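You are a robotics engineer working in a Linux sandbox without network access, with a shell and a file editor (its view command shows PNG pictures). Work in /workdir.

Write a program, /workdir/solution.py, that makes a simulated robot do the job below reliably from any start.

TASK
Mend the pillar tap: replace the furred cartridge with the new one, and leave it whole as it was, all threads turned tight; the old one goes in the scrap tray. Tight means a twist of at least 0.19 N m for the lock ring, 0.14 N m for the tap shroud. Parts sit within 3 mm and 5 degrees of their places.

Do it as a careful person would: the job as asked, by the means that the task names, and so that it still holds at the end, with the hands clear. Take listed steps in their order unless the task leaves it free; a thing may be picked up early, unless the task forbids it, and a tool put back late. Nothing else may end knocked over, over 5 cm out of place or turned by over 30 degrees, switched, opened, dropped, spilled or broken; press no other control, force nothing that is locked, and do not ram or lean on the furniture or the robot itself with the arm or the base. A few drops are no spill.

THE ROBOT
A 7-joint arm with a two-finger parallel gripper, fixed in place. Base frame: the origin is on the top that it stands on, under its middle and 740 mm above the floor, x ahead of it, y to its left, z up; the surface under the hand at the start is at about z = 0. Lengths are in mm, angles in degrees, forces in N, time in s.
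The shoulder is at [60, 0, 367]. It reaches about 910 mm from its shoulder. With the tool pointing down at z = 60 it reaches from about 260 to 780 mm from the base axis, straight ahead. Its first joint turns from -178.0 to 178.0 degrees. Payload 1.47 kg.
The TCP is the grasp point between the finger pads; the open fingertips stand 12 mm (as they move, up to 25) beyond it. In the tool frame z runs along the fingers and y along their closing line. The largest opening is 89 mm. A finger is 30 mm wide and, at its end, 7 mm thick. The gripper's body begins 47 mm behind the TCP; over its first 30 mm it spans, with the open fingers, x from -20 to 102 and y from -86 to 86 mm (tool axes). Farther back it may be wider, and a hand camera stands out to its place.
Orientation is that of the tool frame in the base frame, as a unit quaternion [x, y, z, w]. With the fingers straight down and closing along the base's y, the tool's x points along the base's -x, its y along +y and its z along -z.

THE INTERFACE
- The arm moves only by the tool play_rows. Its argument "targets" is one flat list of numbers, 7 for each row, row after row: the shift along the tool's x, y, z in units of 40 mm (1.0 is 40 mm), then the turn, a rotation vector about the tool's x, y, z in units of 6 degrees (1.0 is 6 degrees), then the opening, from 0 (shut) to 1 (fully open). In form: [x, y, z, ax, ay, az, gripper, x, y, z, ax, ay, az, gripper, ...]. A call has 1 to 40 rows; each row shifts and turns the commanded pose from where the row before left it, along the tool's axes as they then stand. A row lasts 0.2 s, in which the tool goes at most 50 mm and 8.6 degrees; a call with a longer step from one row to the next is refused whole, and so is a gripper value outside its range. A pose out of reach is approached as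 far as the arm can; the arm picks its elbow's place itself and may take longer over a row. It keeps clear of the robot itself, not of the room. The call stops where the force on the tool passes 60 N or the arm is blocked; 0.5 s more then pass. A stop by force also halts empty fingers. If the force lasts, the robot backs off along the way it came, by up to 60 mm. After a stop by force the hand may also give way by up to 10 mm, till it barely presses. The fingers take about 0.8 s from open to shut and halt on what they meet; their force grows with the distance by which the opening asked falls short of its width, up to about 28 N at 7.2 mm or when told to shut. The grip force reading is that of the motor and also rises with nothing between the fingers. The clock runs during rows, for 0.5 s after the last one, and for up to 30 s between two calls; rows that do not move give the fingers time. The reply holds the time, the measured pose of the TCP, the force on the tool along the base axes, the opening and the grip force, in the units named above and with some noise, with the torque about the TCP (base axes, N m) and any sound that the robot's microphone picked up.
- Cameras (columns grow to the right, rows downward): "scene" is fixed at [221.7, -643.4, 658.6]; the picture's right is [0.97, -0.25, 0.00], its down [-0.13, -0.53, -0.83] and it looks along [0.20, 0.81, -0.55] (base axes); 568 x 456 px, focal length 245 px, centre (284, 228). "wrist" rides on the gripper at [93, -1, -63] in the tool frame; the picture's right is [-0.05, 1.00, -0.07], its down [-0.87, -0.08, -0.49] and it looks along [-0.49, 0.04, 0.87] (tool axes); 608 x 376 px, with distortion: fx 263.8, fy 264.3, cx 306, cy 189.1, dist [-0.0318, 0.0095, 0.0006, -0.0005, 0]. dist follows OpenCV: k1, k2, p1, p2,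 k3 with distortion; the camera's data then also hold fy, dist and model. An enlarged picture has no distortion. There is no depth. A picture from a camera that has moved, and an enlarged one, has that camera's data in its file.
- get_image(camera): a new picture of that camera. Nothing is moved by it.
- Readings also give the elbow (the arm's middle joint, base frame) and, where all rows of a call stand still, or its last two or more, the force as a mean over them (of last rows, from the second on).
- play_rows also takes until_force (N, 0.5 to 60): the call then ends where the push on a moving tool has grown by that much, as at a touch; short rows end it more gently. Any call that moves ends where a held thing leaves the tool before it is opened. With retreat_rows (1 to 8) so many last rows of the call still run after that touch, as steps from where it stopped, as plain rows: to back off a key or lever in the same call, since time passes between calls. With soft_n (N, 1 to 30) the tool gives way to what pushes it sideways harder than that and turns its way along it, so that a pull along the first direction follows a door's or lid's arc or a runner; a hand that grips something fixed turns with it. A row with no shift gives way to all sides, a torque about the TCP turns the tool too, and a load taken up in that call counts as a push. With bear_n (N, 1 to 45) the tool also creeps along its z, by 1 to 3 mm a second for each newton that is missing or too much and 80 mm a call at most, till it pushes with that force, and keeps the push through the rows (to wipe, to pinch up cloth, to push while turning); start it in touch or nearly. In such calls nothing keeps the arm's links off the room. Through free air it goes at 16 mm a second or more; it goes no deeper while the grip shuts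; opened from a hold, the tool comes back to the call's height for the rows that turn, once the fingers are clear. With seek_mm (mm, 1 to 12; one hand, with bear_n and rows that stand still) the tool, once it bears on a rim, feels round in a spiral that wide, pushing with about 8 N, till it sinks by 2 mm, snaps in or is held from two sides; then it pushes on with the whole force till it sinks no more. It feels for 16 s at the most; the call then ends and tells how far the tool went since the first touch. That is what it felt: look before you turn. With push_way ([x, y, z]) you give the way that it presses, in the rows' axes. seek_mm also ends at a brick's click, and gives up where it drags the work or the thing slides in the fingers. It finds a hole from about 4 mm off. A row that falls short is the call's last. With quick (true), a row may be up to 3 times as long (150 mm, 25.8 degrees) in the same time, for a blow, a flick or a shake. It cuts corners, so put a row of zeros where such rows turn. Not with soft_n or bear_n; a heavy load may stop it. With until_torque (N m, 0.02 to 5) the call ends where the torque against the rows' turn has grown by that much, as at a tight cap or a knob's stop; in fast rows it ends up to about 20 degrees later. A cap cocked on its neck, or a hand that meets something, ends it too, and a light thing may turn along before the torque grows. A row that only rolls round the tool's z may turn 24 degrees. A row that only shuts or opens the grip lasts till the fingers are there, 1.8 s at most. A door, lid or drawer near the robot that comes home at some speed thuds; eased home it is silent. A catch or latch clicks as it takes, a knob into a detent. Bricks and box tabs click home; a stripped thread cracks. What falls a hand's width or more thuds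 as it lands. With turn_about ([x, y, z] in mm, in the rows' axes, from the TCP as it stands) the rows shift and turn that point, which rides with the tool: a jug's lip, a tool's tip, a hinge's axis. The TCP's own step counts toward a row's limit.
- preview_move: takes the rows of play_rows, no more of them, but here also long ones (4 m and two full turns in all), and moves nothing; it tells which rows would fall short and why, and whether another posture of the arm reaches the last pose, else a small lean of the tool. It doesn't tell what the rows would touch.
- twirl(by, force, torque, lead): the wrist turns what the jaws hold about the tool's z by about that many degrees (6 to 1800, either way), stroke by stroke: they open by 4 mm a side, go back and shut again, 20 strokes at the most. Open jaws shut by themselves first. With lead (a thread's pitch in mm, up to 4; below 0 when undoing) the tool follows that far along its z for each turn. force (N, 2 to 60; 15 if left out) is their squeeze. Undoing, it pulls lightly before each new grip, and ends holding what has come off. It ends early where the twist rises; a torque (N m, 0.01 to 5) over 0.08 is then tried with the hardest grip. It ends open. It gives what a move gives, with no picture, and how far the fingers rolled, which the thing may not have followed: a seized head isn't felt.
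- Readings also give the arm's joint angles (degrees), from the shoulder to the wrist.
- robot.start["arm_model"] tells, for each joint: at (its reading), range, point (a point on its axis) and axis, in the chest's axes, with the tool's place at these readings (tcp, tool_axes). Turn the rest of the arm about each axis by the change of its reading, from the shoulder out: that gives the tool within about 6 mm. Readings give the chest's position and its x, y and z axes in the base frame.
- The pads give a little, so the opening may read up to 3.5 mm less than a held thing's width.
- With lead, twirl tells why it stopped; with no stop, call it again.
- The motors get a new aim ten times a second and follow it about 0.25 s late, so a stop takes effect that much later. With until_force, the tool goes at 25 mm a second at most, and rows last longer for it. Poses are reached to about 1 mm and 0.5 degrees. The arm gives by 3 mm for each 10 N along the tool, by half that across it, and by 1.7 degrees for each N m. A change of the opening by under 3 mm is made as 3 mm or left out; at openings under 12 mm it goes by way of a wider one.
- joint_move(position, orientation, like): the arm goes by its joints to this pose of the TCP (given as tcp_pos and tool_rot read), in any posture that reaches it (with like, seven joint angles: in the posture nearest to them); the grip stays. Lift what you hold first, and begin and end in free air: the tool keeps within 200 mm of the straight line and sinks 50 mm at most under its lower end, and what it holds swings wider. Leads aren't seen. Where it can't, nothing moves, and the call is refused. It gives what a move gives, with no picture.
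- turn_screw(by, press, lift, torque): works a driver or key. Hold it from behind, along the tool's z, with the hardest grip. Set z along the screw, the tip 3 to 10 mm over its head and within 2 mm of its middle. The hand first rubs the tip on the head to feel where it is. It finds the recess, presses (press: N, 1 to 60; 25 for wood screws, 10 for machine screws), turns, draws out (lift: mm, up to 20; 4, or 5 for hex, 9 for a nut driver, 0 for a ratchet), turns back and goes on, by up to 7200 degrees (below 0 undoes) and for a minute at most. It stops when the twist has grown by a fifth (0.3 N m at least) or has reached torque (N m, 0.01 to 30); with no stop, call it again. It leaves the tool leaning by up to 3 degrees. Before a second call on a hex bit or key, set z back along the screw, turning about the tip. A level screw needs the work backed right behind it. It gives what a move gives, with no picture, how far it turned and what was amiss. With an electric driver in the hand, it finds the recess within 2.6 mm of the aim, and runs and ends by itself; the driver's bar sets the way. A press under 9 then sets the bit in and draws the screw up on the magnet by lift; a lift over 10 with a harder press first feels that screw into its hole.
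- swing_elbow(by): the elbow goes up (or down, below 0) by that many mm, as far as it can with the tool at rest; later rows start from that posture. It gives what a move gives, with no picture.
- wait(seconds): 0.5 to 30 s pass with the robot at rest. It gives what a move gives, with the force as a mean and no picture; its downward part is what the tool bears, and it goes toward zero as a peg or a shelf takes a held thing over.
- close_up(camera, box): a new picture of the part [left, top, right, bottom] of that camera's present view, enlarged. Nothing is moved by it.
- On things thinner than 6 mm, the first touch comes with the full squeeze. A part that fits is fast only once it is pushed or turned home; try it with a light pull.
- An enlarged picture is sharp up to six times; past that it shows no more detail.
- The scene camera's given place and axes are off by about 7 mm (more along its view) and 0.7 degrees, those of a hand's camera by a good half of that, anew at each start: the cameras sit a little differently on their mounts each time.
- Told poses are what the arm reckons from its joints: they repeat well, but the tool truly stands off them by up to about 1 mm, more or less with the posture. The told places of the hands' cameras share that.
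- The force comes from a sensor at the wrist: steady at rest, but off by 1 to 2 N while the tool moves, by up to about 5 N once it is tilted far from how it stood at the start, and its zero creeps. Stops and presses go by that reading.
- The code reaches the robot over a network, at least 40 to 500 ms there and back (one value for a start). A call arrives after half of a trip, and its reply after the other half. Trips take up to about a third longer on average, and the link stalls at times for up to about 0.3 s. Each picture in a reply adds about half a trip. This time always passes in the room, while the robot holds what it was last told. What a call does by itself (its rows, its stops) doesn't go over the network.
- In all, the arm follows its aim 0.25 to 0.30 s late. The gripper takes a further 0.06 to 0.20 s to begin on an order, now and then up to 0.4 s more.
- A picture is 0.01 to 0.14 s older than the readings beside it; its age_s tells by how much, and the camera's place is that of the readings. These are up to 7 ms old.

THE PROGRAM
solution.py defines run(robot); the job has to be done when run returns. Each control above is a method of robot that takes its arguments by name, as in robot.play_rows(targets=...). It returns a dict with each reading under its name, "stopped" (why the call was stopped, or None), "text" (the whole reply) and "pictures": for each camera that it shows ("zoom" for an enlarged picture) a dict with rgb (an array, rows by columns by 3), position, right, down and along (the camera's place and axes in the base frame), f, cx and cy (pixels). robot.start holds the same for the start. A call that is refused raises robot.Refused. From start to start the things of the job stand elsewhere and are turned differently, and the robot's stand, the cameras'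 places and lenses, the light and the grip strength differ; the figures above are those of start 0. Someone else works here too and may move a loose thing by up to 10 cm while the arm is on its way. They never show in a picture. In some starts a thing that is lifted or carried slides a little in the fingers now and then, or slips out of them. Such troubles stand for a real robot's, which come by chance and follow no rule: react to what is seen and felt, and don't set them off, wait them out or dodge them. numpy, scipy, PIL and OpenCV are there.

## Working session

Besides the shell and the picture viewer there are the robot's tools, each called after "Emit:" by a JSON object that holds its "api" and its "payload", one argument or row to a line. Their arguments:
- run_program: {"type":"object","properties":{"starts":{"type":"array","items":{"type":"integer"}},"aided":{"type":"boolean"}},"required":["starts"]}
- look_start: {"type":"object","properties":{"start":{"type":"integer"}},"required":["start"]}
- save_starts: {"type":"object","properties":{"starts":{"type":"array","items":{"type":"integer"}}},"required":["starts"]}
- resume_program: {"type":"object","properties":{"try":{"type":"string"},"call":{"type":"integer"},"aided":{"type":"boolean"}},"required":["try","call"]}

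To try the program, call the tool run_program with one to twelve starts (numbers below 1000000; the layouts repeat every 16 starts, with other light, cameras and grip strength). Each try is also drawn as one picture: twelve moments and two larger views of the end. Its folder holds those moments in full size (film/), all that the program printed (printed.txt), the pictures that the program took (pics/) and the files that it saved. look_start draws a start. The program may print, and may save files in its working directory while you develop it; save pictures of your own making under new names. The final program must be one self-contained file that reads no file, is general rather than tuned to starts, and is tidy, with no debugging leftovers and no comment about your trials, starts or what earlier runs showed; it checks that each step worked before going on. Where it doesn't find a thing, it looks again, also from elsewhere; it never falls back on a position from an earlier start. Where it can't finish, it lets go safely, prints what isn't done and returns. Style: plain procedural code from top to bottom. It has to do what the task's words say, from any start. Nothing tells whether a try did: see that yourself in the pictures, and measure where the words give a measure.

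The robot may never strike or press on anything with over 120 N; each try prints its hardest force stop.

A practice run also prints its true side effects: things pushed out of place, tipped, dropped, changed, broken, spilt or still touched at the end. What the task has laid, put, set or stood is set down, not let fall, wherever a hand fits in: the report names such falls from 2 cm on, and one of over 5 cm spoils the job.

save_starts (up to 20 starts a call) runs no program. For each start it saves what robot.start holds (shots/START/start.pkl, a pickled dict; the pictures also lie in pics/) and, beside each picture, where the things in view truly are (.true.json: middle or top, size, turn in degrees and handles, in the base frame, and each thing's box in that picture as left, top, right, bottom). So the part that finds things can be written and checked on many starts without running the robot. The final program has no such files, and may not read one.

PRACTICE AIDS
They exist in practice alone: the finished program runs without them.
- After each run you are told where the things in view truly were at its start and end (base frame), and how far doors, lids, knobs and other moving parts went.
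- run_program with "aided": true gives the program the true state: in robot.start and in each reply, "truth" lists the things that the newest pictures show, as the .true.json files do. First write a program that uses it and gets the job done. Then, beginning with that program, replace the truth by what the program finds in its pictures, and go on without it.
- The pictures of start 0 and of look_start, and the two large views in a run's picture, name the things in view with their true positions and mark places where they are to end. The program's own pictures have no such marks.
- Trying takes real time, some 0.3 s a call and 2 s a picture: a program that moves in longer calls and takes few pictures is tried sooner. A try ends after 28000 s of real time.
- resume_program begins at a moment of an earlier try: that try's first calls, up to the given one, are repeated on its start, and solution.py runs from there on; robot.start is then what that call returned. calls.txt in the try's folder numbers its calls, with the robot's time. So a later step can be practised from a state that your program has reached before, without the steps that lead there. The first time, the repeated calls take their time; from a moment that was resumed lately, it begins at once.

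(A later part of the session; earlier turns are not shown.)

```bash
cd /workdir && cat src/50_find.py src/60_map.py src/65_room.py
```

```text
# ---------------------------------------------------------------- finding the tap

def in_reach(job, point, nearest, farthest):
    """The point, moved along its bearing into a range of distances from the shoulder."""
    way = at_height(point - job.shoulder, 0)
    return at_height(job.shoulder + unit(way) * np.clip(np.linalg.norm(way), nearest, farthest), point[2])


def crossing(views, pixels):
    """The point nearest to the rays through one pixel of each view, and by how much they miss it."""
    ways = [unit(rays(view, pixel)) for view, pixel in zip(views, pixels)]
    across = [np.eye(3) - np.outer(way, way) for way in ways]
    point = np.linalg.solve(sum(across), sum(a @ view.position for a, view in zip(across, views)))
    return point, max(np.linalg.norm(a @ (point - view.position)) for a, view in zip(across, views))


def confirm_dot(job, guess):
    """Look for a blue dot from several sides. Its place, if it stands as high as the top of a tap."""
    spot = in_reach(job, at_height(guess, 340), 270, 660)
    side = near_side(job)
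    earlier = []
    for roll in (60, 144, 10):
        move(job, spot, hand_axes(yaw_for(job, spot, roll * side)))
        view = look_closely(job, guess, 90)
        sightings = [(view, line.mean(0)) for _, line in blue_dots(view, guess[2])[:3]]
        for sighting in sightings:
            for other in earlier:
                point, miss = crossing(*zip(sighting, other))
                if miss < 9 and 135 < point[2] < 235:
                    return point
        earlier += sightings
    return None


def find_dot(job):
    """The rough place of the blue dot on the tap's head. The hand looks round from close to the robot, clear of walls."""
    views = [as_view(job.robot.start["pictures"][camera], job.camera_error) for camera in ("wrist", "scene")]
    side = near_side(job)
    lookout = in_reach(job, at_height(job.position, 430), 310, 310)
    rise(job, 430)
    take_posture(job, lookout, yaw_for(job, lookout, 120 * side))
    for roll, lean in ((120, 10), (155, 15), (70, 0), (0, 0), (-70, 0), (-120, 10), (-155, 15), (-140, 25),
                       (-100, 20), (100, 20), (140, 25), (None, None)):
        guesses = [middle for middle, _ in blue_dots(views[0], 175.0)[:1]]
        for guess in guesses + [middle for view in views for middle in blue_bases(view)[:1]]:
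            if 200 < np.linalg.norm((guess - job.shoulder)[:2]) < 760:
                dot = confirm_dot(job, guess)
                if dot is not None:
                    return dot
        require(roll is not None, "the tap was not found")
        move(job, lookout, hand_axes(yaw_for(job, lookout, roll * side), lean))
        views = [look(job)]


def fit_camera(job, sightings, dot, felt_height=None):
    """Find the camera's error on its bracket, and the dot's place, from sightings (view, pixel) of the dot."""
    def misfit(values):
        gaps = [values[:3] / 4.0, values[3:6] / 0.4]
        for view, pixel in sightings:
            way = unit(rays(mount(view, values[:6]), pixel))
            gaps.append(np.cross(values[6:] - view.position, way) / 0.2)
        if felt_height is not None:
            gaps.append([(values[8] - felt_height) / 0.1])
        return np.concatenate(gaps)

    values = least_squares(misfit, np.r_[job.camera_error, dot], loss="soft_l1", f_scale=2.0).x
    job.camera_error = values[:6]
    for view, _ in sightings:
        mount(view, job.camera_error)
    return values[6:]


def sight_dot(job, sightings, dot):
    """Add a sighting of the dot from where the hand is. Gives the dot's place as it is now known."""
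    view = look_closely(job, dot, 66)
    near = [middle for middle, _ in blue_dots(view, dot[2]) if np.linalg.norm(middle - dot) < 25]
    if near:
        sightings.append((view, project(view, near[0])))
    return fit_camera(job, sightings, dot) if len(sightings) >= 3 else dot


def go_round(job, top, rolls=STATIONS):
    """Carry the camera round the tap, high up, yielding a wide picture at each station."""
    for roll in near_side(job) * np.array(rolls):
        spot = in_reach(job, top - heading(yaw_for(job, top, roll)) * 125 + UP * 215, 270, 635)
        roll = np.clip(roll + wrap(bearing(job, top) - bearing(job, spot)), -160, 160)
        move(job, spot, hand_axes(yaw_for(job, spot, roll)))
        play(job, rest(1))
        yield look(job)


def study_tap(job):
    """Find the tap's axis, height, size, lever and spout, and set the camera right on the way."""
    dot = job.survey_middle = find_dot(job)
    wide, sightings = [], []
    for view in go_round(job, dot):
        wide.append(view)
        dot = sight_dot(job, sightings, dot)
    side = near_side(job)
    for roll, ahead, aside, up in ((135, 0, 0, 45), (45, 35, 25, 60), (-45, 0, 0, 35), (-135, 35, -25, 60), (-90, 0, 0, 45)):
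        yaw = yaw_for(job, dot, roll * side)
        move(job, dot + heading(yaw) * ahead + heading(yaw + 90) * aside + UP * up, hand_axes(yaw))
        play(job, rest(1))
        dot = sight_dot(job, sightings, dot)
    require(len(sightings) >= 6, "the tap's head was not seen well enough")
    set_jaws(job, 0)
    job.top = fit_camera(job, sightings, dot, touch_down(job, 40) - tip_length(0))
    rise(job, job.top[2] + 45)

    close = [view for view, _ in sightings]
    ways = np.array([heading(angle) for angle in range(0, 360, 6)])
    job.scale = max(np.arange(0.88, 1.13, 0.004), key=lambda scale: sum(
        edge_strength(view, job.top - UP + ways * 22.42 * scale, ways, 0.5).mean() for view in close))
    job.foot = job.top - UP * TAP_HEIGHT * job.scale
    job.lever = lever_direction(job, close, job.top)
    job.spout = bar_direction(close, job.foot, job.scale * np.array([45, 96]), job.scale * np.array([105, 95]), 15.4 * job.scale, flat=True)
    job.survey = [mount(view, job.camera_error) for view in wide]


# ---------------------------------------------------------------- the table and what stands on it

def table_grid(job, middle, reach, step):
    offsets = np.arange(-reach, reach + step / 2, step)
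    return at_height(middle, job.foot[2]) + np.stack(np.meshgrid(offsets, offsets, 0.0, indexing="ij"), -1)[:, :, 0]


def votes(views, masks, points):
    """In how many of the views each point shows inside that view's mask."""
    total = np.zeros(points.shape[:-1])
    for view, mask in zip(views, masks):
        pixels = project(view, points)
        total += sample(mask.astype(np.float32), pixels) * within(view, pixels)
    return total


def is_red(tint, grey, wood):
    tint, wood = tint - grey, wood - grey
    return tint[..., 0] > max(0.36, wood[0] + 0.16) - 0.55 * np.minimum(tint[..., 1], 0)


def sort_colours(job, view):
    """Mark a wide picture's wood, brass and red, and what is bright enough to be judged."""
    pixels = project(view, [job.foot + heading(job.lever + angle) * radius
                            for angle in range(-100, 101, 5) for radius in range(90, 220, 10)])
    pixels = pixels[within(view, pixels)]
    wood = np.median(sample(view.tint, pixels), 0)
    view.lit = view.light.max(-1) > np.median(sample(view.light[..., 1], pixels)) - 0.65
    grey = np.median(view.tint[view.lit & (view.tint @ wood < 0.6 * wood @ wood)], 0)
    view.colours, view.red = (grey, wood), is_red(view.tint, grey, wood)
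    tint, wood = view.tint - grey, wood - grey
    depth, hue = tint @ wood / (wood @ wood), tint @ unit(wood[::-1] * [-1, 1])
    patches, _ = ndimage.label(view.lit & (np.abs(hue) < 0.05 + 0.035 * depth) & (depth > 0.5) & (depth < 2.0))
    view.wood = (np.bincount(patches.ravel()) > 2500)[patches] & (patches > 0)
    view.brass = (tint[..., 1] < 1.25 * wood[1] - 0.22) & (tint[..., 0] < 0.1 - 0.55 * tint[..., 1])


def tap_points(job):
    """Points on the outside of the stripped tap's base, pillar and spout; the room under the spout counts as solid."""
    points = np.moveaxis(np.mgrid[-132:133:2.0, -132:133:2.0, 1:132:2.0], 0, -1)
    radius, z = np.linalg.norm(points[..., :2], axis=-1), points[..., 2]
    front, side = np.abs(points @ heading(job.lever)), np.abs(points @ heading(job.lever + 90))
    along, across = points @ heading(job.spout), np.abs(points @ heading(job.spout + 90))
    base = (front < 42) & (side < 62) & (z < 44) | (front < 48) & (side < 80) & (z < 10)
    pillar = (radius < 24) & (z < 112) | (radius < 20) & (z < 121) | (radius < 16)
    solid = base | pillar | (along > 0) & (along < 128) & (across < 16.5) & (z < 102)
    return job.foot + points[solid & ~ndimage.binary_erosion(solid) & ((z > 98) | (z % 6 == 1))] * job.scale


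def find_tray(job, views):
    """Places on the floor of the red tray, the middle first, and points on its wall. There are none if it does not show."""
    grid = table_grid(job, job.foot, 460, 4.0)
    red, wood = (votes(views, [getattr(view, mask) for view in views], grid + UP * 18) for mask in ("red", "wood"))
    patches, _ = ndimage.label(ndimage.binary_fill_holes((red > 1.5) & (red > wood)))
    inside = ndimage.distance_transform_edt(patches > 0) * 4.0
    if inside.max() < 26:
        return np.zeros((2, 0, 3))
    tray = patches == patches.flat[inside.argmax()]
    floor = grid[tray & (inside > 24)] + UP * 4
    wall = np.concatenate([grid[tray & (inside < 5)] + UP * z for z in (8, 16, 24)])
    return floor[np.argsort(np.linalg.norm(floor - grid[tray].mean(0), axis=1))], wall


def from_tray(job, points):
    """How far points are from the inner part of the tray's floor."""
    return cKDTree(job.tray[:, :2]).query(points[..., :2])[0]


def brass_places(job, views):
    """Places where something slim and of brass may stand, the likeliest first."""
    grid, masks = table_grid(job, job.foot, 440, 4.0), [view.brass for view in views]
    score = sum(votes(views, masks, grid + UP * z) for z in (6, 16, 26, 36, 46)) / 5
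    score = ndimage.gaussian_filter(score, 0.8) - 2 * ndimage.uniform_filter(score, 19)
    peaks = (score == ndimage.maximum_filter(score, 11)) & (score > 0.5)
    return grid[peaks][np.argsort(-score[peaks])]


def map_table(job, views):
    """Work out from wide pictures where the table is bare, where the tray is and what stands tall."""
    for view in views:
        sort_colours(job, view)
    job.grid = table_grid(job, job.foot, 480, 10.0)
    cells = job.grid[:, :, None] + UP * np.arange(0, 290, 10.0)[:, None]
    wood = votes(views, [view.wood for view in views], cells)
    other = votes(views, [view.lit & ~view.wood for view in views], cells)
    job.bare = ndimage.distance_transform_edt(wood[:, :, 0] > 1.5) * 10.0
    hull = cv2.convexHull(np.argwhere(job.bare.T > 0).astype(np.int32))
    off_front = (cv2.fillConvexPoly(np.zeros(job.bare.shape), hull, 1) == 0) & ((job.grid - job.foot) @ heading(job.lever) > 0)
    covered = (job.bare < 15) & ~ndimage.binary_dilation(off_front, iterations=4) & (np.linalg.norm(job.grid - job.foot, axis=-1) > 95)
    lumps, _ = ndimage.label((wood < 0.5) & (other > 1.5) & covered[..., None])
    standing = np.isin(lumps, lumps[:, :, :3]) & (np.bincount(lumps.ravel()) > 60)[lumps] & (lumps > 0)
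    standing &= ndimage.binary_dilation(standing[:, :, 8:].any(-1))[..., None]
    clutter = cells[standing & ~ndimage.binary_erosion(standing)]
    job.brass = brass_places(job, views)
    job.tray, job.tray_wall = find_tray(job, views)
    job.clutter = clutter[from_tray(job, clutter) > 45]


def survey_again(job):
    """Map the table anew, from the stations of the first survey. Tall things may have shifted, but none are new. Gives the pictures."""
    rise(job, job.top[2] + 200)
    if job.held is None:
        job.opening = FULL_OPENING
    known, views = cKDTree(job.clutter[:, :2]), list(go_round(job, job.survey_middle))
    map_table(job, views)
    if not len(job.tray):
        map_table(job, views + list(go_round(job, job.top + UP * 30, BETWEEN_STATIONS)))
    job.clutter = job.clutter[known.query(job.clutter[:, :2])[0] < 100]
    return views


def resting(job, points):
    """The places under points on which a thing would rest: the table, the tray's floor or the tap's base."""
    offsets = (points - job.foot) / job.scale
    on_base = (np.abs(offsets @ heading(job.lever)) < 41) & (np.abs(offsets @ heading(job.lever + 90)) < 61)
    level = job.foot[2] + 43 * job.scale * on_base + 4 * (from_tray(job, points) < 22)
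    return np.concatenate([points[..., :2], np.expand_dims(level, -1)], -1)


def changed_places(job):
    """The places where something has turned up since the first survey, the plainest first."""
    views = survey_again(job)
    grid, score = resting(job, table_grid(job, job.foot, 480, 3.0)), 0
    for view in views:
        first = min(job.survey, key=lambda old: np.linalg.norm(old.position - view.position))
        now, then = project(view, grid + UP * 12), project(first, grid + UP * 12)
        seen = within(view, now, 14) & within(first, then, 14)
        change = sample(view.shade, now) - sample(first.shade, then)
        change = np.linalg.norm(change - np.median(change[seen], 0), axis=-1)
        score = score + seen * (change > 0.2) * sample(np.float32(view.brass | ~(view.wood | view.red)), now)
    score = ndimage.uniform_filter(score, 5)
    peaks = (score == ndimage.maximum_filter(score, 17)) & (score > 1.2)
    open_table = cKDTree(np.concatenate([job.grid[job.bare > 0], job.tray, [job.foot]])[:, :2])
    places = []
    for place in grid[peaks][np.argsort(-score[peaks])]:
        if open_table.query(place[:2])[0] < 60 and all(np.linalg.norm((place - other)[:2]) > 30 for other in places + [job.foot]):
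            places.append(place)
    return places


# ---------------------------------------------------------------- room for the hand

def hand_boxes(job, opening):
    """Boxes (low corner, high corner) in tool axes that hold the fingers, links, body, wrist and camera."""
    half, eye = opening / 2, job.camera.place
    boxes = [(-15, 15, half + 8, 8, 26), (-15, 15, half + 14, -14, 8), (-16, 16, half + 32, -30, -14),
             (-16, 16, half + 52, -47, -30), (-22, 26, max(72, half + 45), -80, -47), (-60, 40, 55, -135, -75),
             (-52, 52, 52, -310, -130)]
    boxes = [((back, -side, low), (front, side, high)) for back, front, side, low, high in boxes]
    return np.array(boxes + [((20, eye[1] - 22, -135), (eye[0] + 22, eye[1] + 22, eye[2] + 12))])


def on_tap(job, points):
    return np.linalg.norm((points - job.foot)[..., :2], axis=-1) < 30


def others(job, part):
    return [other for other in job.parts.values() if other is not part]


def points_on(job, part):
    """Points on a part as it rests."""
    points = outline(part, part.place, part.axis, part.place + (1, 1, 999))[0]
    lever = part.place + heading(part.lever) * np.arange(20, 66, 4)[:, None] + UP * part.height
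    return np.concatenate([points, lever]) if part is job.head else points


def surroundings(job, skip):
    """Points on all that stands on the table, but for one part."""
    clutter = job.clutter[np.linalg.norm(job.clutter - skip.place - UP * 25, axis=1) > 30]
    return np.concatenate([job.tap, job.tray_wall, clutter] + [points_on(job, part) for part in others(job, skip)])


def obstacles(job, near, skip):
    """A part's surroundings near a place, without the pillar if that place is on it."""
    points = surroundings(job, skip)
    return points[(np.linalg.norm((points - near)[:, :2], axis=1) < 330) & ~(on_tap(job, points) & on_tap(job, near))]


def in_sight(job, part, point, position, axes):
    """Whether the camera of a hand in a pose has a point on a part in its view, with nothing in between."""
    way = unit(position + axes @ job.camera.place - point)
    offsets = obstacles(job, point, part) - point
    blocked = (offsets @ way > 20) & (np.linalg.norm(np.cross(offsets, way), axis=1) < 12)
    return way @ axes @ job.camera.axes[:, 2] < -0.87 and not blocked.any()


def room(job, points, point, axes, opening):
    """The least distance between the hand in a pose and some points; below zero if one of them lies inside it."""
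    local, least = (points - point) @ axes, 99.0
    for low, high in hand_boxes(job, opening):
        beyond = np.maximum(low - local, local - high)
        least = (np.linalg.norm(np.maximum(beyond, 0), axis=1) + np.minimum(beyond.max(1), 0)).min(initial=least)
    return least


def reachable(job, point, axes):
    """Whether the hand can come down to a pose from the cruising height."""
    wrist = wrist_of(point, axes)
    return (max(stretch(job, point, axes), stretch(job, at_height(point, job.cruise), axes)) < ARM_LENGTH
            and np.linalg.norm((wrist - job.shoulder)[:2]) > 225 and bearing(job, wrist) < LEFTMOST_BEARING)


def grip_point(part, place, axes):
    """Where the TCP is when the hand holds a part that rests at a place, with the fingers' corners above that place."""
    axis, tip = axes @ part.stance, tip_length(part.width)
    point = foot_of(part, place, axis) + axis * part.pinch - axes @ [part.aside, 0, tip - 5]
    lowest = place[2] + 1.5 + np.abs(axes[2]) @ [15, part.opening / 2 + 7, tip]
    return point + max(0, lowest - point[2]) * unit(axes @ (axes[2] * [1, 0, 1]))


def best_pose(job, part, place, lean, yaws=None, bank=0):
    """The hand's axes that leave it most room when it holds a part at a place, banked about the part's axis: (room, axes)."""
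    points, best = obstacles(job, place, part), (-99.0, None)
    handiest = WORKING_ROLL if job.held is None else present_roll(job)
    for yaw in [yaw_for(job, place, roll) for roll in range(-150, 151, 10)] if yaws is None else yaws:
        axes = hand_axes(yaw, lean) @ turned(part.stance * bank)
        point, roll = grip_point(part, place, axes), wrist_turn(job, place, yaw_of(axes))
        free_wrist = 75 < abs(roll) < 125 and np.linalg.norm((place - job.shoulder)[:2]) > 420
        if (free_wrist if lean in (FORWARD, BACKWARD) else abs(roll) < 156) and reachable(job, point, axes):
            gap = min(30.0, room(job, points, point, axes, part.opening)) - abs(roll - handiest) / 200
            best = max(best, (gap, axes), key=lambda option: option[0])
    return best


def setting_lean(part):
    """The hand's lean for setting a held part down. One that was taken leaning FORWARD is given a quarter turn."""
    return BACKWARD if part.lean == FORWARD else part.lean


def setting_yaws(job, part, spot):
    """The yaws at which a held part may be set on a spot, or None for any. A fallen one is left fit for its quarter turn."""
    way = hand_axes(0, setting_lean(part)) @ part.stance
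    if way[2] > 0.5:
        return None
    yaws = [yaw_for(job, spot, roll) for roll in (90, 100, 110, -90, -100, -110)]
    return [yaw - compass(-way) * (way[2] > -0.5) for yaw in yaws if best_pose(job, part, spot, FORWARD, [yaw])[0] > 20]


def free_spot(job, part):
    """A bare spot near the tap on which to set a part, and the hand's axes for it. A fallen part gets more room."""
    nearest, elbow_room = (450, 150) if part.axis[2] < 0.5 else (310, 90)
    distance = np.linalg.norm((job.grid - job.shoulder)[..., :2], axis=-1)
    taken = np.vstack([surroundings(job, part)] + [place for place, _ in part.attempts])
    gaps = cKDTree(taken[:, :2]).query(job.grid[..., :2])[0]
    cost = np.linalg.norm(job.grid - in_reach(job, job.foot + heading(job.lever) * 80, nearest, 520), axis=-1)
    for weight, lack in ((5, elbow_room - gaps), (3, elbow_room / 2 - job.bare), (2, job.shoulder[0] - job.grid[..., 0])):
        cost += weight * np.maximum(0, lack)
    free = (job.bare > 45) & (distance > nearest) & (distance < 640) & (gaps > (78 if part is job.head else 55))
    for spot in job.grid[free][np.argsort(cost[free])][::3]:
        gap, axes = best_pose(job, part, spot, setting_lean(part), setting_yaws(job, part, spot))
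        if gap > 25 and bearing(job, spot) < LEFTMOST_BEARING - 4:
            return spot, axes
    raise RuntimeError(f"there is no free spot for the {part.name}")


def tray_spot(job, part):
    """A spot near the tray's middle on which to set a held part, and the hand's axes for it. None if there is none."""
    for spot in job.tray[np.linalg.norm(job.tray - job.tray[:1], axis=1) < 13 + abs(part.lean)][::3]:
        gap, axes = best_pose(job, part, spot, setting_lean(part))
        if gap > 6 and from_tray(job, spot + np.outer([-0.5, 0.5], axes @ part.stance) * part.height).max() < 8:
            return spot, axes
    return None


def lookout_for(job, point):
    """A place over a point, or nearer to the tap, where the hand can turn round clear of walls and other tall things."""
    tall = cKDTree(job.clutter[job.clutter[:, 2] > job.cruise - 45, :2])
    spots = np.linspace(in_reach(job, at_height(point, job.cruise), 290, 650), at_height(job.foot, job.cruise), 30)
    return max(spots, key=lambda spot: (bearing(job, spot) < LEFTMOST_BEARING - 4, min(tall.query(spot[:2])[0], 130)))


def low_passage(job, part, point, axes):
    """The least height under the cruising height at which a held part can be taken to a pose over a point, or None."""
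    points, poses = surroundings(job, part), list(zip(*poses_to(job, point, axes)))
    for height in np.arange(job.position[2] + 15, job.cruise, 25):
        if all(room(job, points, at_height(place, height - 50), frame, 70) > 22 for place, frame in poses):
            return height
    return None


def travel(job, point, axes):
    """Go to a pose over a point, high enough to pass over all that stands on the way."""
    passed = cKDTree(path_between(job, job.position, point, 30)[:, :2]).query(job.clutter[:, :2])[0] < 60
    height = max(job.cruise, job.clutter[passed, 2].max(initial=0.0) + 75)
    rise(job, height, 25)
    lift_elbow(job)
    if job.held is None and (np.abs(job.reply["joint angles"])[[2, 4]] > (45, 110)).any():
        rise(job, job.cruise + 150, 25)
        take_posture(job, in_reach(job, job.position, 300, 600), yaw_for(job, job.position, WORKING_ROLL * near_side(job)))
    move(job, at_height(point, height), axes, 25)
    lift_elbow(job)
```

```bash
cd /workdir && cat src/70_parts.py src/80_work.py
```

```text
# ---------------------------------------------------------------- seeing the parts

def use_hold(part, hold, lean=0, way=UP):
    """Choose where the fingers take a part and how they lean. Its top points the given way when the hand's yaw is zero."""
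    (part.width, part.pinch, part.aside), part.lean, part.stance = hold, lean, way @ hand_axes(0, lean)
    part.grip, part.opening = part.pinch + tip_length(part.width) - 5, part.width + (13 if way[2] else 8)


def new_part(job, name, shape):
    part = SimpleNamespace(**{key: np.multiply(value, job.scale) for key, value in SHAPES[shape].items()})
    part.name, part.tight, part.seat = name, SHAPES[shape]["tight"], job.foot + UP * part.seat
    part.place, part.axis, part.lever, part.lever_in_hand, part.attempts = part.seat, UP, job.lever, 0.0, []
    part.radius, part.height = part.body[:, 0].max(), part.body[-1, 2]
    use_hold(part, part.holds[0])
    return part


def foot_of(part, place, axis):
    """The foot of a part that stands, lies or is upturned with its middle over a place."""
    return place + UP * (part.height / 2 if abs(axis[2]) > 0.5 else part.radius) - axis * part.height / 2


def outline(part, place, axis, eye):
    """Points on the edges that a round part shows to an eye, and the directions across these edges as it sees them."""
    foot = foot_of(part, place, axis)
    side = unit(np.cross(axis, eye - foot))
    points, along = [], []
    for radius, z in part.rims:
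        angles = np.linspace(0, 2 * np.pi, int(8 + radius), endpoint=False)[:, None]
        out = np.cross(side, axis) * np.cos(angles) + side * np.sin(angles)
        points.append(foot + axis * z + out * radius)
        along.append(np.cross(axis, out))
    for radius, low, high in part.body:
        for out in (side, -side):
            points.append(foot + axis * np.arange(low + 2, high - 1, 4)[:, None] + out * radius)
            along.append(np.tile(axis, (len(points[-1]), 1)))
    points, along = np.concatenate(points), np.concatenate(along)
    sight = unit(eye - points)
    path = (points - foot)[:, None] + sight[:, None] * np.geomspace(1, 60, 14)[:, None]
    height, distance = path @ axis, np.linalg.norm(np.cross(path, axis), axis=-1)
    hidden = np.any([(distance < radius - 0.2) & (height > low) & (height < high) for radius, low, high in part.body], (0, 2))
    return points[~hidden], unit(np.cross(along, sight))[~hidden]


def likeness(views, part, places, axis, gap):
    """How well a part's outline meets the pictures' edges, for each of some places."""
    total, middle = 0, places.mean(0)
    for view in views:
        points, across = outline(part, middle, axis, view.position)
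        total = total + edge_strength(view, points + (places - middle)[:, None], across, gap).mean(1)
    return total / len(views)


def best_fit(views, part, places, axes, gap):
    """The best of some places and axes for a part: (likeness, place, axis)."""
    places = places.reshape(-1, 3)
    scores = np.array([likeness(views, part, places, axis, gap) for axis in axes])
    axis, place = np.unravel_index(scores.argmax(), scores.shape)
    return scores.max(), places[place], axes[axis]


def fit_loose(job, views, part, near):
    """How a part rests near a place, be it upright, upturned or on its side: (likeness, place, axis)."""
    sideways, fits = [heading(angle) for angle in range(0, 360, 9)], []
    for axes in [[UP], sideways[:20], sideways[20:]] + [[-UP]] * len(part.upturned):
        place = near
        for reach, step, gap, turn in ((24, 2.0, 1.4, 3), (2, 0.5, 0.8, 1), (0.6, 0.15, 0.5, 0)):
            _, place, axis = fit = best_fit(views, part, resting(job, table_grid(job, place, reach, step)), axes, gap)
            axes = [turned(UP * turn * k) @ axis for k in range(-2, 3)][:len(axes)]
        fits.append(fit)
    return max(fits, key=lambda fit: fit[0])


def fit_on_tap(views, part):
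    """How high a part sits on the tap: (likeness, place, axis)."""
    _, place, _ = best_fit(views, part, part.seat + np.mgrid[-6:7:1.5, -6:7:1.5, -1:37:1.0].T, [UP], 1.0)
    return best_fit(views, part, place + np.mgrid[-1:1.1:0.25, -1:1.1:0.25, -1.5:1.6:0.25].T, [UP], 0.5)


def sight_part(job, part, near):
    """Look at a place from three sides for a part. Gives its likeness, place, axis and lever there."""
    middle = part.seat + UP * part.height if on_tap(job, near) else resting(job, near) + UP * 18
    poses, views = [], []
    for roll in near_side(job) * np.arange(150, -151, -30):
        spot = lookout_for(job, near) - heading(yaw_for(job, near, roll)) * 25
        poses.append((spot, hand_axes(yaw_for(job, spot, roll))))
    poses = [pose for pose in poses if in_sight(job, part, middle, *pose)] or poses
    for share in (0.1, 0.5, 0.9):
        travel(job, *poses[int(share * len(poses))])
        play(job, rest(1))
        views.append(look_closely(job, middle, 65))
    score, place, axis = fit_on_tap(views, part) if on_tap(job, near) else fit_loose(job, views, part, near)
    top = foot_of(part, place, axis) + axis * part.rims[-1, 1]
    dotted = any(np.linalg.norm(dot - top) < 8 for view in views for dot, _ in blue_dots(view, top[2]))
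    if axis[2] > 0.5 and dotted != (part is job.head):
        score *= 0.75
    if not on_tap(job, near) and min(np.linalg.norm(other.place - place) for other in others(job, part)) < 15:
        score = 0.0
    return score, place, axis, lever_direction(job, views, top, axis) if part is job.head else 0.0


def still_there(job, part):
    """Whether a part still shows where it was found, as far as the camera can tell from here."""
    if not in_sight(job, part, part.place + UP * part.radius, job.position, job.axes):
        return True
    view = look_closely(job, part.place + UP * part.radius, 50)
    score, place, _ = best_fit([view], part, part.place + np.mgrid[-8:8.1:0.5, -8:8.1:0.5, 0:1].T, [part.axis], 0.6)
    return score > LEAST_LIKENESS and np.linalg.norm(place - part.place) < 3


def tray_shows(job, spot):
    """Whether the tray's red shows on most sides of a spot."""
    view = look_closely(job, spot, 65)
    pixels = project(view, [spot + UP * 8 + np.outer(np.arange(20, 66, 3), heading(angle)) for angle in range(0, 360, 10)])
    red = is_red(sample(view.tint, pixels), *np.median([old.colours for old in job.survey], 0))
    return (red.sum(1) > 1).mean() > 0.67


# ---------------------------------------------------------------- gripping

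def grasp(job, part):
    play(job, rest(3))
    job.tare = job.force
    set_jaws(job, 0)
    require(abs(job.width - part.width) < 2.5, f"the {part.name} is not in the fingers")
    job.held, part.attempts = part, []


def let_go(job, part):
    job.held = None
    set_jaws(job, part.opening)


def grip_options(job, part):
    """The ways to take a part as it rests, best first: the arguments of use_hold, the hand's yaws (None for any) and its bank."""
    if abs(part.axis[2]) < 0.5:
        slants = [(lean, lean / 4) for lean in LEANS] + [(0, 9), (0, -9)]
        ways = [(part.lying[0], FORWARD, 180, 0)]
        ways += [((*part.lying[0, :2], aside), lean, turn, bank) for bank in (0, 14, -14) for lean, aside in slants for turn in (180, 0)]
        ways += [(hold, lean, turn, 0) for lean in LEANS[:3] for hold in part.lying[1:] for turn in (180, 0)]
        ways += [((part.height, part.height / 2, aside), lean, turn, 0) for lean, aside in slants for turn in (90, -90)]
        return [(hold, lean, heading(turn), [compass(part.axis) - turn], bank) for hold, lean, turn, bank in ways]
    if part.axis[2] < 0:
        ways = [(FORWARD, 180)] + [(lean, end) for lean in LEANS for end in (180, 0)]
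        return [(part.upturned[0], lean, -UP, part.lever + end + np.arange(-30, 31, 10) if part is job.head else None, 0)
                for lean, end in ways]
    choices = [None]
    if part is job.head:
        choices = [[part.lever + end + turn] for turn in (0, -12, 12, -24, 24, -36, 36) for end in (180, 0)]
    elif part.tight and on_tap(job, part.place):
        choices = [[yaw_for(job, job.foot, -WORKING_ROLL)]]
    return [(hold, lean, UP, yaws, 0) for lean in LEANS for hold in np.roll(part.holds, -(abs(lean) > 10), 0) for yaws in choices]


def ready(job, part, axes):
    """Whether a part that is taken by its chosen hold, with the hand in these axes, can go straight to where it belongs."""
    if part is job.old:
        return tray_spot(job, part) is not None
    if part is job.head and abs(wrist_turn(job, job.foot, job.lever - part.lever + yaw_of(axes))) > 152:
        return False
    return part.stance[2] < -0.999 and part.pinch == part.holds[0, 1]


def choose_hold(job, part):
    """Choose how to take a part, if possible with room to spare and so that it is ready for its place. Gives the hand's axes.

    A way that has failed at this place counts as one with less room."""
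    failed = [number for place, number in part.attempts if np.linalg.norm(place - part.place) < 5]
    options = []
    for number, (hold, lean, way, yaws, bank) in enumerate(grip_options(job, part)):
        use_hold(part, hold, lean, way)
        gap, axes = best_pose(job, part, part.place, lean, yaws, bank)
        if gap > -10:
            options.append((min(gap, 8) + (gap > 8 and ready(job, part, axes)) - 5 * failed.count(number), number, axes, hold, lean, way))
            if options[-1][0] > 8:
                break
    require(options, f"the hand cannot get at the {part.name}")
    _, number, axes, *hold = max(options, key=lambda option: option[0])
    use_hold(part, *hold)
    part.attempts.append((part.place, None if on_tap(job, part.place) else number))
    return axes


# ---------------------------------------------------------------- taking parts up

def ease(job, step):
    """Take a step along the tap's axis, giving way to the sideways force. The force along the axis after it."""
    shift(job, UP * step + at_height(np.clip(0.2 * (job.force - job.tare), -1, 1), 0), still=2)
    return job.force[2] - job.tare[2]


def pull_out(job, part):
    top = job.position[2] + part.draw
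    for _ in range(40):
        require(ease(job, 2.5) > -55, f"the {part.name} sits too fast")
        if job.position[2] > top:
            return
    raise Mishap(f"the {part.name} does not come out")


def roll_hand(job, angle, step, lead=0.0, **options):
    """Roll the hand about its own axis, clockwise from above for positive angles, following a thread's lead."""
    count = int(np.ceil(abs(angle) / step))
    return play(job, [np.array([0, 0, lead / 360, 0, 0, 1]) * angle / count] * count, **options)


def regrip(job, part, roll, height):
    """Let go of a part on the tap, roll the wrist back and take hold again."""
    let_go(job, part)
    lift_elbow(job)
    arrive(job, at_height(job.foot, height), hand_axes(yaw_for(job, job.foot, roll)))
    grasp(job, part)


def unscrew(job, part):
    """Undo a held part by half turns, until it follows a light pull."""
    height = job.position[2]
    for _ in range(14):
        roll_hand(job, -10, 2, PITCH)
        roll_hand(job, -170, 14, PITCH)
        height += PITCH / 2
        if all(ease(job, 2.0) > -2.5 for _ in range(3)):
            return
        regrip(job, part, -WORKING_ROLL, height)
    raise Mishap(f"the {part.name} does not come off its thread")


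def lift_clear(job, part):
    """Lift a part off the table, and draw it out sideways if some of it is under the spout."""
    rise(job, job.position[2] + 30, 15)
    spout = cKDTree(job.tap[job.tap[:, 2] > job.foot[2] + 80, :2])
    away = unit(job.position[:2] - spout.data[spout.query(job.position[:2])[1]])
    points = points_on(job, part)[:, :2]
    under = [step for step in range(0, 60, 4) if spout.query(points + away * step)[0].min() < 4]
    if under:
        shift(job, at_height(away, 0) * (under[-1] + 4), until_force=GUARD)


def pick_up(job, part, axes):
    point = grip_point(part, part.place, axes)
    job.opening = part.opening
    travel(job, point, axes)
    if not on_tap(job, part.place):
        arrive(job, point + UP * 40, axes, until_force=GUARD)
        require(still_there(job, part), f"the {part.name} is no longer where it was")
    arrive(job, point, axes, until_force=GUARD)
    grasp(job, part)
    part.lever_in_hand = part.lever - yaw_of(job.axes)
    if not on_tap(job, part.place):
        lift_clear(job, part)
        return
    if part.tight and part.place[2] < part.seat[2] + 7:
        unscrew(job, part)
    pull_out(job, part)


# ---------------------------------------------------------------- setting parts down

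def set_down(job, part, spot, axes):
    """Lower a part that hangs over a spot until it touches, and let go. If it touches early on two spots, it merely hangs low."""
    point = grip_point(part, spot, axes)
    part.attempts.append((spot, None))
    arrive(job, point + UP * 36, axes, until_force=GUARD)
    require(touch_down(job, 48) < point[2] + 9 or len(part.attempts) > 1, f"something is under the {part.name}", Obstructed)
    let_go(job, part)
    part.place, part.axis, part.lever, part.attempts = spot, axes @ part.stance, yaw_of(job.axes) + part.lever_in_hand, []
    rise(job, job.cruise, 25)


def park(job, part):
    spot, axes = free_spot(job, part)
    point = grip_point(part, spot, axes)
    height = low_passage(job, part, point, axes)
    if height is None:
        travel(job, point, axes)
    else:
        rise(job, height, 25)
        move(job, at_height(point, height), axes, 25)
    set_down(job, part, spot, axes)


def over_tray(job, part):
    """Bring a held part over the tray. Gives the spot under it and the hand's axes."""
    pose = tray_spot(job, part)
    require(pose is not None, "the tray is out of reach")
    spot, axes = pose
    travel(job, grip_point(part, spot, axes), axes)
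    arrive(job, grip_point(part, spot, axes) + UP * 55, axes, until_force=GUARD)
    return pose


def scrap(job, part):
    spot, axes = over_tray(job, part)
    if not tray_shows(job, spot):
        survey_again(job)
        spot, axes = over_tray(job, part)
    set_down(job, part, spot, axes)
    if not tray_shows(job, spot):
        survey_again(job)
        require(from_tray(job, spot) < 10, f"the {part.name} is not in the tray")


# ---------------------------------------------------------------- fitting parts to the tap

def proud(job, part):
    """How far a held part stands above its seat, if it has not slid in the fingers."""
    return job.position[2] - part.grip - part.seat[2]


def slid(job, part):
    """How far a held part has slid toward the fingertips, going by a picture."""
    slides = np.arange(-3, 18, 0.25)
    places = job.position + job.axes[:, 2] * (part.grip + slides[:, None])
    return slides[likeness([look_closely(job, places[0] + UP * part.height / 3, 45)], part, places, UP, 0.7).argmax()]


def lower_on(job, part, yaw, allowance):
    """Lower a held part onto the tap, feeling for the way where it catches. Gives how far above its seat it rests."""
    point = part.seat + UP * (part.grip + 60)
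    travel(job, point, hand_axes(yaw))
    arrive(job, point, hand_axes(yaw), until_force=GUARD)
    play(job, rest(3))
    job.tare, job.heard, part.place = job.force, "", part.seat
    for _ in range(4):
        touch_down(job, proud(job, part) + 6, 4.0)
        height = proud(job, part) - slid(job, part)
        if min(height, proud(job, part)) < allowance:
            return min(height, allowance)
        play(job, rest(10), bear_n=6, seek_mm=3)
        shift(job, UP * 2)
    raise Mishap(f"the {part.name} does not go down into its place")


def check_seated(job, part, allowance):
    """Let go of a part on the tap and see that it stands no more than an allowance above its seat."""
    let_go(job, part)
    score, place, _, part.lever = sight_part(job, part, job.foot)
    offset = place - part.seat
    seated = score > LEAST_LIKENESS - 0.05 and offset[2] < allowance and np.linalg.norm(offset[:2]) < 2.5
    require(seated, f"the {part.name} is not in its seat")


def push_in(job, part):
    lower_on(job, part, yaw_for(job, job.foot, present_roll(job)), 27.5 * job.scale)
    require(any(ease(job, -2.5) > 40 for _ in range(30)) and proud(job, part) < 1, f"the {part.name} does not go into its socket")
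    while ease(job, 2.0) > 6:
        pass
    check_seated(job, part, 2.0)


def tighten(job, part):
    """Turn on in small steps. True once the thread stands firm, or the pads keep slipping at more than its twist."""
    twists = []
    while present_roll(job) > -150 and (len(twists) < 6 or max(twists[-6:]) > 0.06):
        roll_hand(job, 1, 1)
        twists.append(job.twist)
        if job.twist > FIRM_TWIST or len(twists) >= 65 and np.median(twists[-15:]) > part.tight + 0.01:
            return True
    return False


def screw_on(job, part):
    high = lower_on(job, part, yaw_for(job, job.foot, WORKING_ROLL), 7.5)
    for stroke in range(20):
        regrip(job, part, WORKING_ROLL, part.seat[2] + part.grip + max(0, high - stroke * PITCH / 2))
        if roll_hand(job, 180, 10, bear_n=4, until_torque=0.12) and tighten(job, part):
            check_seated(job, part, 2.0)
            return
    raise Mishap(f"the {part.name} does not come tight")


def snap_on(job, part):
    """Put the head on with its lever as it was, and press it home with the shut fingertips."""
    lower_on(job, part, job.lever - part.lever_in_hand, 4.0)
    check_seated(job, part, 3.5)
    require(abs(wrap(part.lever - job.lever)) < 2.5, "the lever does not point as it did")
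    set_jaws(job, 0)
    travel(job, job.top, job.axes)
    arrive(job, job.top + UP * (tip_length(0) + 10), job.axes, until_force=GUARD)
    play(job, rest(3))
    job.tare = job.force
    touch_down(job, 16)
    while "snap" not in job.heard and ease(job, -1.5) < 48:
        pass
    rise(job, job.top[2] + tip_length(0) + 22)
    require("snap" in job.heard or touch_down(job, 28) < job.top[2] + tip_length(0) + 0.7, "the head does not snap on")
    rise(job, job.cruise)
    check_seated(job, part, 2.0)
    require(abs(wrap(part.lever - job.lever)) < 4.0, "the lever turned as the head was pressed on")
```

```bash
cd /workdir && cat src/85_mishap.py src/90_run.py; cat dev/log.py
```

```text
# ---------------------------------------------------------------- finding a part again

def fish_off(job, part):
    """Feel for a part that may have fallen askew on the tap. If the fingers get hold of it, set it on the table."""
    point = part.seat + UP * (part.grip + 15)
    for roll in (WORKING_ROLL * near_side(job), 0):
        job.opening = part.width + 36
        travel(job, point, hand_axes(yaw_for(job, point, roll)))
        if not shift(job, point - job.position, until_force=GUARD):
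            job.tare = job.force
            set_jaws(job, 0)
            if job.width > part.width - 2.5:
                job.held = part
                pull_out(job, part)
                park(job, part)
                return
            set_jaws(job, part.width + 36)


def trust(part, sighting):
    """A sighting's likeness, less for each time that the part could not be taken from that place."""
    return sighting[0] - 0.1 * sum(np.linalg.norm(sighting[1] - place) < 15 for place, _ in part.attempts)


def locate(job, part):
    """Find a part: where it was last, else on the tap or wherever the table has changed."""
    sightings = [sight_part(job, part, part.place)]
    if trust(part, sightings[0]) < LEAST_LIKENESS and on_tap(job, part.place):
        fish_off(job, part)
        sightings = [sight_part(job, part, part.place)]
    if trust(part, sightings[0]) < SURE_LIKENESS:
        places = changed_places(job) + list(job.brass[:3] if part is job.new else [])
        places = [place for place in places if 190 < np.linalg.norm((place - job.shoulder)[:2]) < 850]
        places.sort(key=lambda place: any(np.linalg.norm(other.place - place) < 30 for other in others(job, part)))
        for place in places[:2] + [job.foot] + places[2:10]:
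            sightings.append(sight_part(job, part, place))
            if trust(part, sightings[-1]) >= SURE_LIKENESS:
                break
    sightings = [sighting for sighting in sightings if sighting[0] >= LEAST_LIKENESS]
    require(sightings, f"the {part.name} is not to be seen")
    _, part.place, part.axis, part.lever = max(sightings, key=lambda sighting: trust(part, sighting))


def recover(job, part):
    """After a mishap, keep a part that still hangs in the fingers and let go of one that the tap holds."""
    held, job.held = job.held, None
    play(job, rest(5))
    if held is not None:
        part.place = at_height(job.position, job.foot[2])
    if held is not None and job.width > 3 and not (on_tap(job, job.position) and proud(job, part) < 9):
        job.held, part.width = held, job.width
    else:
        let_go(job, part)


# ---------------------------------------------------------------- the job

def new_job(robot):
    start, picture = robot.start, robot.start["pictures"]["wrist"]
    job = SimpleNamespace(robot=robot, heard="", held=None, opening=FULL_OPENING, camera_error=np.zeros(6))
    take_in(job, start)
    job.shoulder = np.array(start["chest position"]) + np.array(start["arm_model"]["point"][1])
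    job.camera = SimpleNamespace(place=job.axes.T @ (picture["position"] - job.position), axes=job.axes.T @ camera_axes(picture),
                                 f=picture["f"], centre=np.array([picture["cx"], picture["cy"]]),
                                 size=np.array(picture["rgb"].shape[1::-1]))
    return job


def list_parts(job):
    job.parts = {name: new_part(job, name, name) for name in ("head", "shroud", "lock ring")}
    job.parts.update({name: new_part(job, name, "cartridge") for name in ("furred cartridge", "new cartridge")})
    job.head, _, job.ring, job.old, job.new = job.parts.values()
    job.new.place = at_height(job.brass[0], job.foot[2])


def study(job):
    """Find the tap, the tray and the new cartridge. A touch on the table tells the tap's size better than pictures do."""
    study_tap(job)
    job.cruise, job.tap = job.foot[2] + 245, tap_points(job)
    map_table(job, job.survey)
    if not len(job.tray) or not len(job.brass):
        rise(job, job.top[2] + 200)
        map_table(job, job.survey + list(go_round(job, job.top + UP * 30, BETWEEN_STATIONS)))
    require(len(job.tray), "the scrap tray was not found")
    require(len(job.brass), "the new cartridge was not found")
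    list_parts(job)
    spot, axes = free_spot(job, job.ring)
    travel(job, spot, axes)
    arrive(job, spot + UP * (tip_length(0) + 10), axes, until_force=GUARD)
    job.foot[2] = job.grid[..., 2] = touch_down(job, 22) - tip_length(0)
    job.scale = (job.top[2] - job.foot[2]) / TAP_HEIGHT
    list_parts(job)
    rise(job, job.cruise)


def carry(job, part, deliver):
    """Take up a part and deliver it. One that is held awkwardly is set down and taken anew, and so after a mishap."""
    mishaps, maybe_moved = 0, []
    for attempt in range(30):
        try:
            while maybe_moved:
                locate(job, maybe_moved.pop())
            if job.held is not None:
                park(job, part)
                if deliver is park:
                    return
            if attempt or not on_tap(job, part.place):
                locate(job, part)
            axes = choose_hold(job, part)
            pick_up(job, part, axes)
            if deliver is park or ready(job, part, axes):
                deliver(job, part)
                return
        except Mishap as mishap:
            mishaps += 1
            recover(job, part)
            if mishaps > 9:
                raise
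            if isinstance(mishap, Obstructed):
                maybe_moved = [other for other in others(job, part) if not on_tap(job, other.place)]
            print("Trying again, as", mishap)
    raise RuntimeError(f"the {part.name} could not be taken the right way")


def withdraw(job):
    """Set down what is still in the fingers and take the hand clear."""
    try:
        if job.held is not None:
            recover(job, job.held)
        if job.held is not None:
            park(job, job.held)
    except (RuntimeError, job.robot.Refused):
        job.held = None
        shift(job, -UP * job.position[2], 5, until_force=3)
        set_jaws(job, job.width + 13)
    rise(job, 340)


def run(robot):
    job = new_job(robot)
    scrapping = ("put the furred cartridge in the scrap tray", "furred cartridge", scrap)
    steps = [("take off the head", "head", park),
             ("unscrew the shroud", "shroud", park),
             ("unscrew the lock ring", "lock ring", park),
             scrapping,
             ("push in the new cartridge", "new cartridge", push_in),
             ("screw the lock ring tight", "lock ring", screw_on),
             ("screw the shroud tight", "shroud", screw_on),
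             ("snap on the head", "head", snap_on)]
    try:
        study(job)
        while steps:
            _, name, deliver = steps[0]
            carry(job, job.parts[name], deliver)
            if deliver is snap_on and sight_part(job, job.old, job.old.place)[0] < LEAST_LIKENESS:
                steps.append(scrapping)
            steps.pop(0)
        print("The tap is mended.")
    except Exception as trouble:
        print(f"Stopped, as {trouble}. Not done: {'; '.join(step for step, _, _ in steps)}.")
    try:
        withdraw(job)
    except (RuntimeError, robot.Refused) as trouble:
        print(f"The hand could not be taken clear, as {trouble}.")


import pickle, sys, functools
np.set_printoptions(suppress=True)
_L = dict(f=open('log.txt', 'w'), job=None, n=0, truth={}, last={})
def slim(v):
    return dict(rgb=cv2.imencode('.png', v.rgb)[1], f=v.f, centre=v.centre, told_position=v.told_position, told_axes=v.told_axes, position=v.position, axes=v.axes)
def _w(*a):
    print(*a, file=_L['f'], flush=True)
_NAMES = {'head': 'tap head', 'shroud': 'tap shroud'}
_take_in = take_in
def take_in(job, reply):
    _take_in(job, reply); _L['job'] = job
    st = []; f = sys._getframe(1)
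    while f and f.f_code.co_name != 'run':
        if f.f_code.co_name not in ('play', 'wrapped'): st.append(f.f_code.co_name)
        f = f.f_back
    ch = []
    T = reply.get('truth', [])
    for t in (T['things'] if isinstance(T, dict) else T):
        if 'centre' in t:
            key = (t['centre'], t['yaw'], t['tilt'])
            _L['truth'][t['name']] = t
            if _L['last'].get(t['name']) != key:
                d = (np.array(t['centre']) - job.position) @ job.axes
                ch.append('%s %s y%d t%d%s' % (t['name'], [int(v) for v in t['centre']], t['yaw'], t['tilt'], ' in(%.0f,%.0f,%.0f)' % tuple(d) if np.linalg.norm(d) < 60 else ''))
            _L['last'][t['name']] = key
    _w('#%d %.0f' % (_L['n'], reply['t']), '>'.join(st[::-1]), 'p', job.position.tolist(), 'y%.1f' % wrap(yaw_of(job.axes)), 'F', job.force.round(1).tolist(), 'T', job.twist, 'J', [int(v) for v in np.array(reply['joint angles'])[[0, 1, 2, 4, 5, 6]]], 'w', job.width, reply.get('heard', ''), (reply.get('stopped') or '')[:70], '|', '; '.join(ch))
class _Robot:
    def __init__(self, r): self.r = r; self.start = r.start; self.Refused = r.Refused
    def __getattr__(self, name):
        def call(**kw):
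            _L['n'] += 1
            return getattr(self.r, name)(**kw)
        return call
_L['views'] = []
_look_closely = look_closely
def look_closely(*a):
    v = _look_closely(*a); _L['views'] = _L['views'][-2:] + [v]; return v
def _true(part):
    return _L['truth'].get(_NAMES.get(part.name, part.name), {})
def _state(job):
    return dict(scale=job.scale, foot=job.foot, lever=job.lever, spout=job.spout, tray=job.tray, top=job.top, shoulder=job.shoulder, camera=job.camera, cruise=job.cruise)
_sight_part = sight_part
def sight_part(job, part, near):
    out = _sight_part(job, part, near); t = _true(part)
    _w('SIGHT', part.name, np.round(near), '-> %.2f' % out[0], 'TAP %s' % np.round(out[1] - part.seat, 2) if on_tap(job, near) else np.round(out[1], 1), np.round(out[2], 2), 'lever %.1f' % wrap(out[3] - job.lever) if part is job.head else '', 'true', t.get('centre'), t.get('yaw'), t.get('tilt'))
    pickle.dump(dict(views=[slim(v) for v in _L['views']], name=part.name, out=out, near=near, job=_state(job), truth=dict(_L['truth'])), open('sight%04d.pkl' % _L['n'], 'wb'))
    return out
_survey_again = survey_again
def survey_again(job):
    views = _survey_again(job)
    pickle.dump(dict(views=[slim(v) for v in views], first=[slim(v) for v in job.survey], job=_state(job), truth=dict(_L['truth'])), open('survey%04d.pkl' % _L['n'], 'wb'))
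    return views
def _trace(name):
    f = globals()[name]
    def wrapped(job, *a):
        out = f(job, *a); _w(name.upper(), getattr(a[0], 'name', '') if a else '', np.round(np.array(out, float), 1).tolist() if name != 'choose_hold' else (a[0].lean, round(a[0].pinch), round(wrist_turn(job, a[0].place, yaw_of(out))))); return out
    globals()[name] = wrapped
for _n in ('slid', 'still_there', 'tray_shows', 'changed_places', 'choose_hold', 'lower_on', 'tighten'): _trace(_n)
_best_fit = best_fit
def best_fit(views, *a):
    out = _best_fit(views, *a)
    if len(views) == 1: _w('LAST LOOK %.2f' % out[0], np.round(out[1] - a[0].place, 1))
    return out
_run = run
def run(robot):
    try:
        _run(_Robot(robot))
    except Exception as e:
        import traceback
        print('FAILED', repr(e), [f.name for f in traceback.extract_tb(e.__traceback__)][2:], traceback.extract_tb(e.__traceback__)[-1].lineno)
```

```bash
cd /workdir && cat dev/ev.sh dev/lg.sh; dev/ev.sh 044_start101 | tail -30; echo; tail -12 runs/044_start101/log.txt | cut -c1-330
```

```text
#!/bin/bash
# ev.sh rundir [pattern]: event lines with the call number
awk '/^#/{n=$1} !/^#/{print n, $0}' /workdir/runs/$1/log.txt | grep -E "${2:-.}" | sed -E 's/ +/ /g; s/\[0\. 0\. 1\.\]/UP/; s/\. / /g; s/\.\]/]/g; s/\.0([],])/\1/g; s/\[ /[/g' | cut -c1-170
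#!/bin/bash
# lg.sh rundir from to
awk -v a=$2 -v b=$3 '/^#/{n=substr($1,2)+0} n>=a&&n<=b' /workdir/runs/$1/log.txt | sed -E 's/^(#[0-9]+) [0-9]+ carry>/\1 /; s/>shift//; s/grasp>grasp/grasp/; s/ +/ /g; s/, /,/g; s/stopped in row [0-9]+: the (force|torque)[^|]*/STOP /' | { if [ -z "$4" ]; then sed -E 's/ J \[[^]]*\]//'; else cat; fi; } | cut -c1-190
#78 CHOOSE_HOLD shroud (0, 10, -90)
#131 SIGHT shroud [339 269 -9] -> 0.59 TAP [0 0 2.75] UP true [340, 269, 126] 23.0 0
#131 CHOOSE_HOLD shroud (0, 10, -90)
#173 SIGHT new cartridge [332 350 -9] -> 0.67 [332.9 347.5 -8.8] UP true [333, 347, 24] 176.0 0
#185 SIGHT head [410 150 -9] -> 0.60 [409.5 149.7 -8.8] UP lever -39.6 true [407, 131, 9] -7.0 0
#192 CHOOSE_HOLD lock ring (0, 8, -90)
#262 CHOOSE_HOLD furred cartridge (0, 41, 90)
#286 TRAY_SHOWS 1.0
#292 TRAY_SHOWS 1.0
#301 SIGHT new cartridge [333 348 -9] -> 0.68 [332.8 347.1 -8.8] UP true [333, 347, 24] 176.0 0
#301 CHOOSE_HOLD new cartridge (0, 58, -100)
#305 STILL_THERE new cartridge 1.0
#328 SIGHT new cartridge [400 -10 -9] -> 0.66 [399.4 -9 -8.8] UP true [399, -9, 24] 122.0 0
#328 CHOOSE_HOLD new cartridge (0, 41, 100)
#334 LAST LOOK 0.71 [0 0.5 0 ]
#334 STILL_THERE new cartridge 1.0
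#355 SIGHT new cartridge [399 -9 -9] -> 0.25 [372.4 -16.2 -8.8] UP true [332, -25, 2] 103.0 90
#371 CHANGED_PLACES [[342.9, -21.1, -8.8], [504.9, 71.9, -8.8], [537.9, 182.9, -8.8], [528.9, 338.9, -4.8], [408.9, 152.9, -8.8], [345.9, 332.9, -8.8], [297.9, 305.9, -8.
#381 SIGHT new cartridge [343 -21 -9] -> 0.66 [333 -24.6 -8.8] [-0.97 -0.22 0 ] true [332, -25, 2] 103.0 90
#381 CHOOSE_HOLD new cartridge (8, 27, 18)
#387 LAST LOOK 0.67 [0 0.5 0 ]
#387 STILL_THERE new cartridge 1.0
#411 SIGHT new cartridge [690 110 -9] -> 0.64 [694.6 109.6 -8.8] [-0.16 -0.99 0 ] true [694, 108, 2] 170.0 90
#411 CHOOSE_HOLD new cartridge (30, 27, -109)
#416 LAST LOOK 0.71 [0.5 0 0 ]
#416 STILL_THERE new cartridge 1.0
#439 SIGHT new cartridge [690 110 -9] -> 0.66 [690 111.7 -8.8] UP true [689, 111, 24] -134.0 0
#439 CHOOSE_HOLD new cartridge (0, 41, 90)
#444 LAST LOOK 0.72 [-0.5 -1 0 ]
#444 STILL_THERE new cartridge 1.0

#442 845 carry>pick_up>travel>move p [690.4, 111.5, 237.9] y-80.1 F [-0.3, 0.5, 0.2] T -0.03 J [6, 38, 5, -3, 64, -87] w 30.0   | 
#443 851 carry>pick_up>arrive p [689.3, 112.3, 97.3] y-80.0 F [0.0, 0.4, -0.1] T -0.03 J [7, 49, 3, -3, 48, -88] w 30.0   | 
#444 852 carry>pick_up>arrive p [690.4, 111.8, 93.3] y-80.0 F [-0.3, 0.2, 0.0] T -0.02 J [7, 50, 3, -3, 47, -87] w 30.0   | 
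LAST LOOK 0.72 [-0.5 -1.   0. ]
STILL_THERE new cartridge 1.0
#446 855 carry>pick_up>arrive p [690.3, 112.2, 58.7] y-80.0 F [-0.1, 0.2, -0.1] T -0.02 J [7, 54, 3, -4, 44, -87] w 30.0   | 
#447 856 carry>pick_up>arrive p [689.6, 111.1, 52.6] y-79.4 F [-0.2, 0.2, 0.2] T -0.03 J [7, 55, 3, -4, 44, -88] w 30.0   | 
#448 857 carry>pick_up>grasp p [689.8, 111.4, 53.0] y-79.4 F [-0.2, 0.2, 0.2] T -0.02 J [7, 55, 3, -4, 44, -88] w 30.0   | 
#449 859 carry>pick_up>grasp>set_jaws p [689.9, 111.3, 53.0] y-79.4 F [-0.1, 0.3, 0.2] T -0.03 J [7, 55, 3, -4, 44, -88] w 16.3   | new cartridge [690, 111, 24] y-134 t0 in(-0,0,29)
#450 860 carry>pick_up>lift_clear>rise>shift p [690.1, 111.0, 83.3] y-79.4 F [-0.3, 0.3, 1.1] T -0.03 J [6, 51, 4, -4, 46, -88] w 8.5   | new cartridge [699, 112, 24] y-137 t0 in(-1,9,59)
#451 861 carry>recover p [689.7, 111.0, 82.8] y-79.4 F [-0.3, 0.4, -0.1] T -0.02 J [6, 51, 4, -4, 46, -88] w 0.0  stopped in row 1: the held thing left the tool; the commanded pose is  | 
#452 863 withdraw>rise>shift p [689.5, 111.0, 339.8] y-79.4 F [-0.3, 0.4, 0.3] T -0.04 J [5, 35, 6, -3, 79, -88] w 0.0   | 
```

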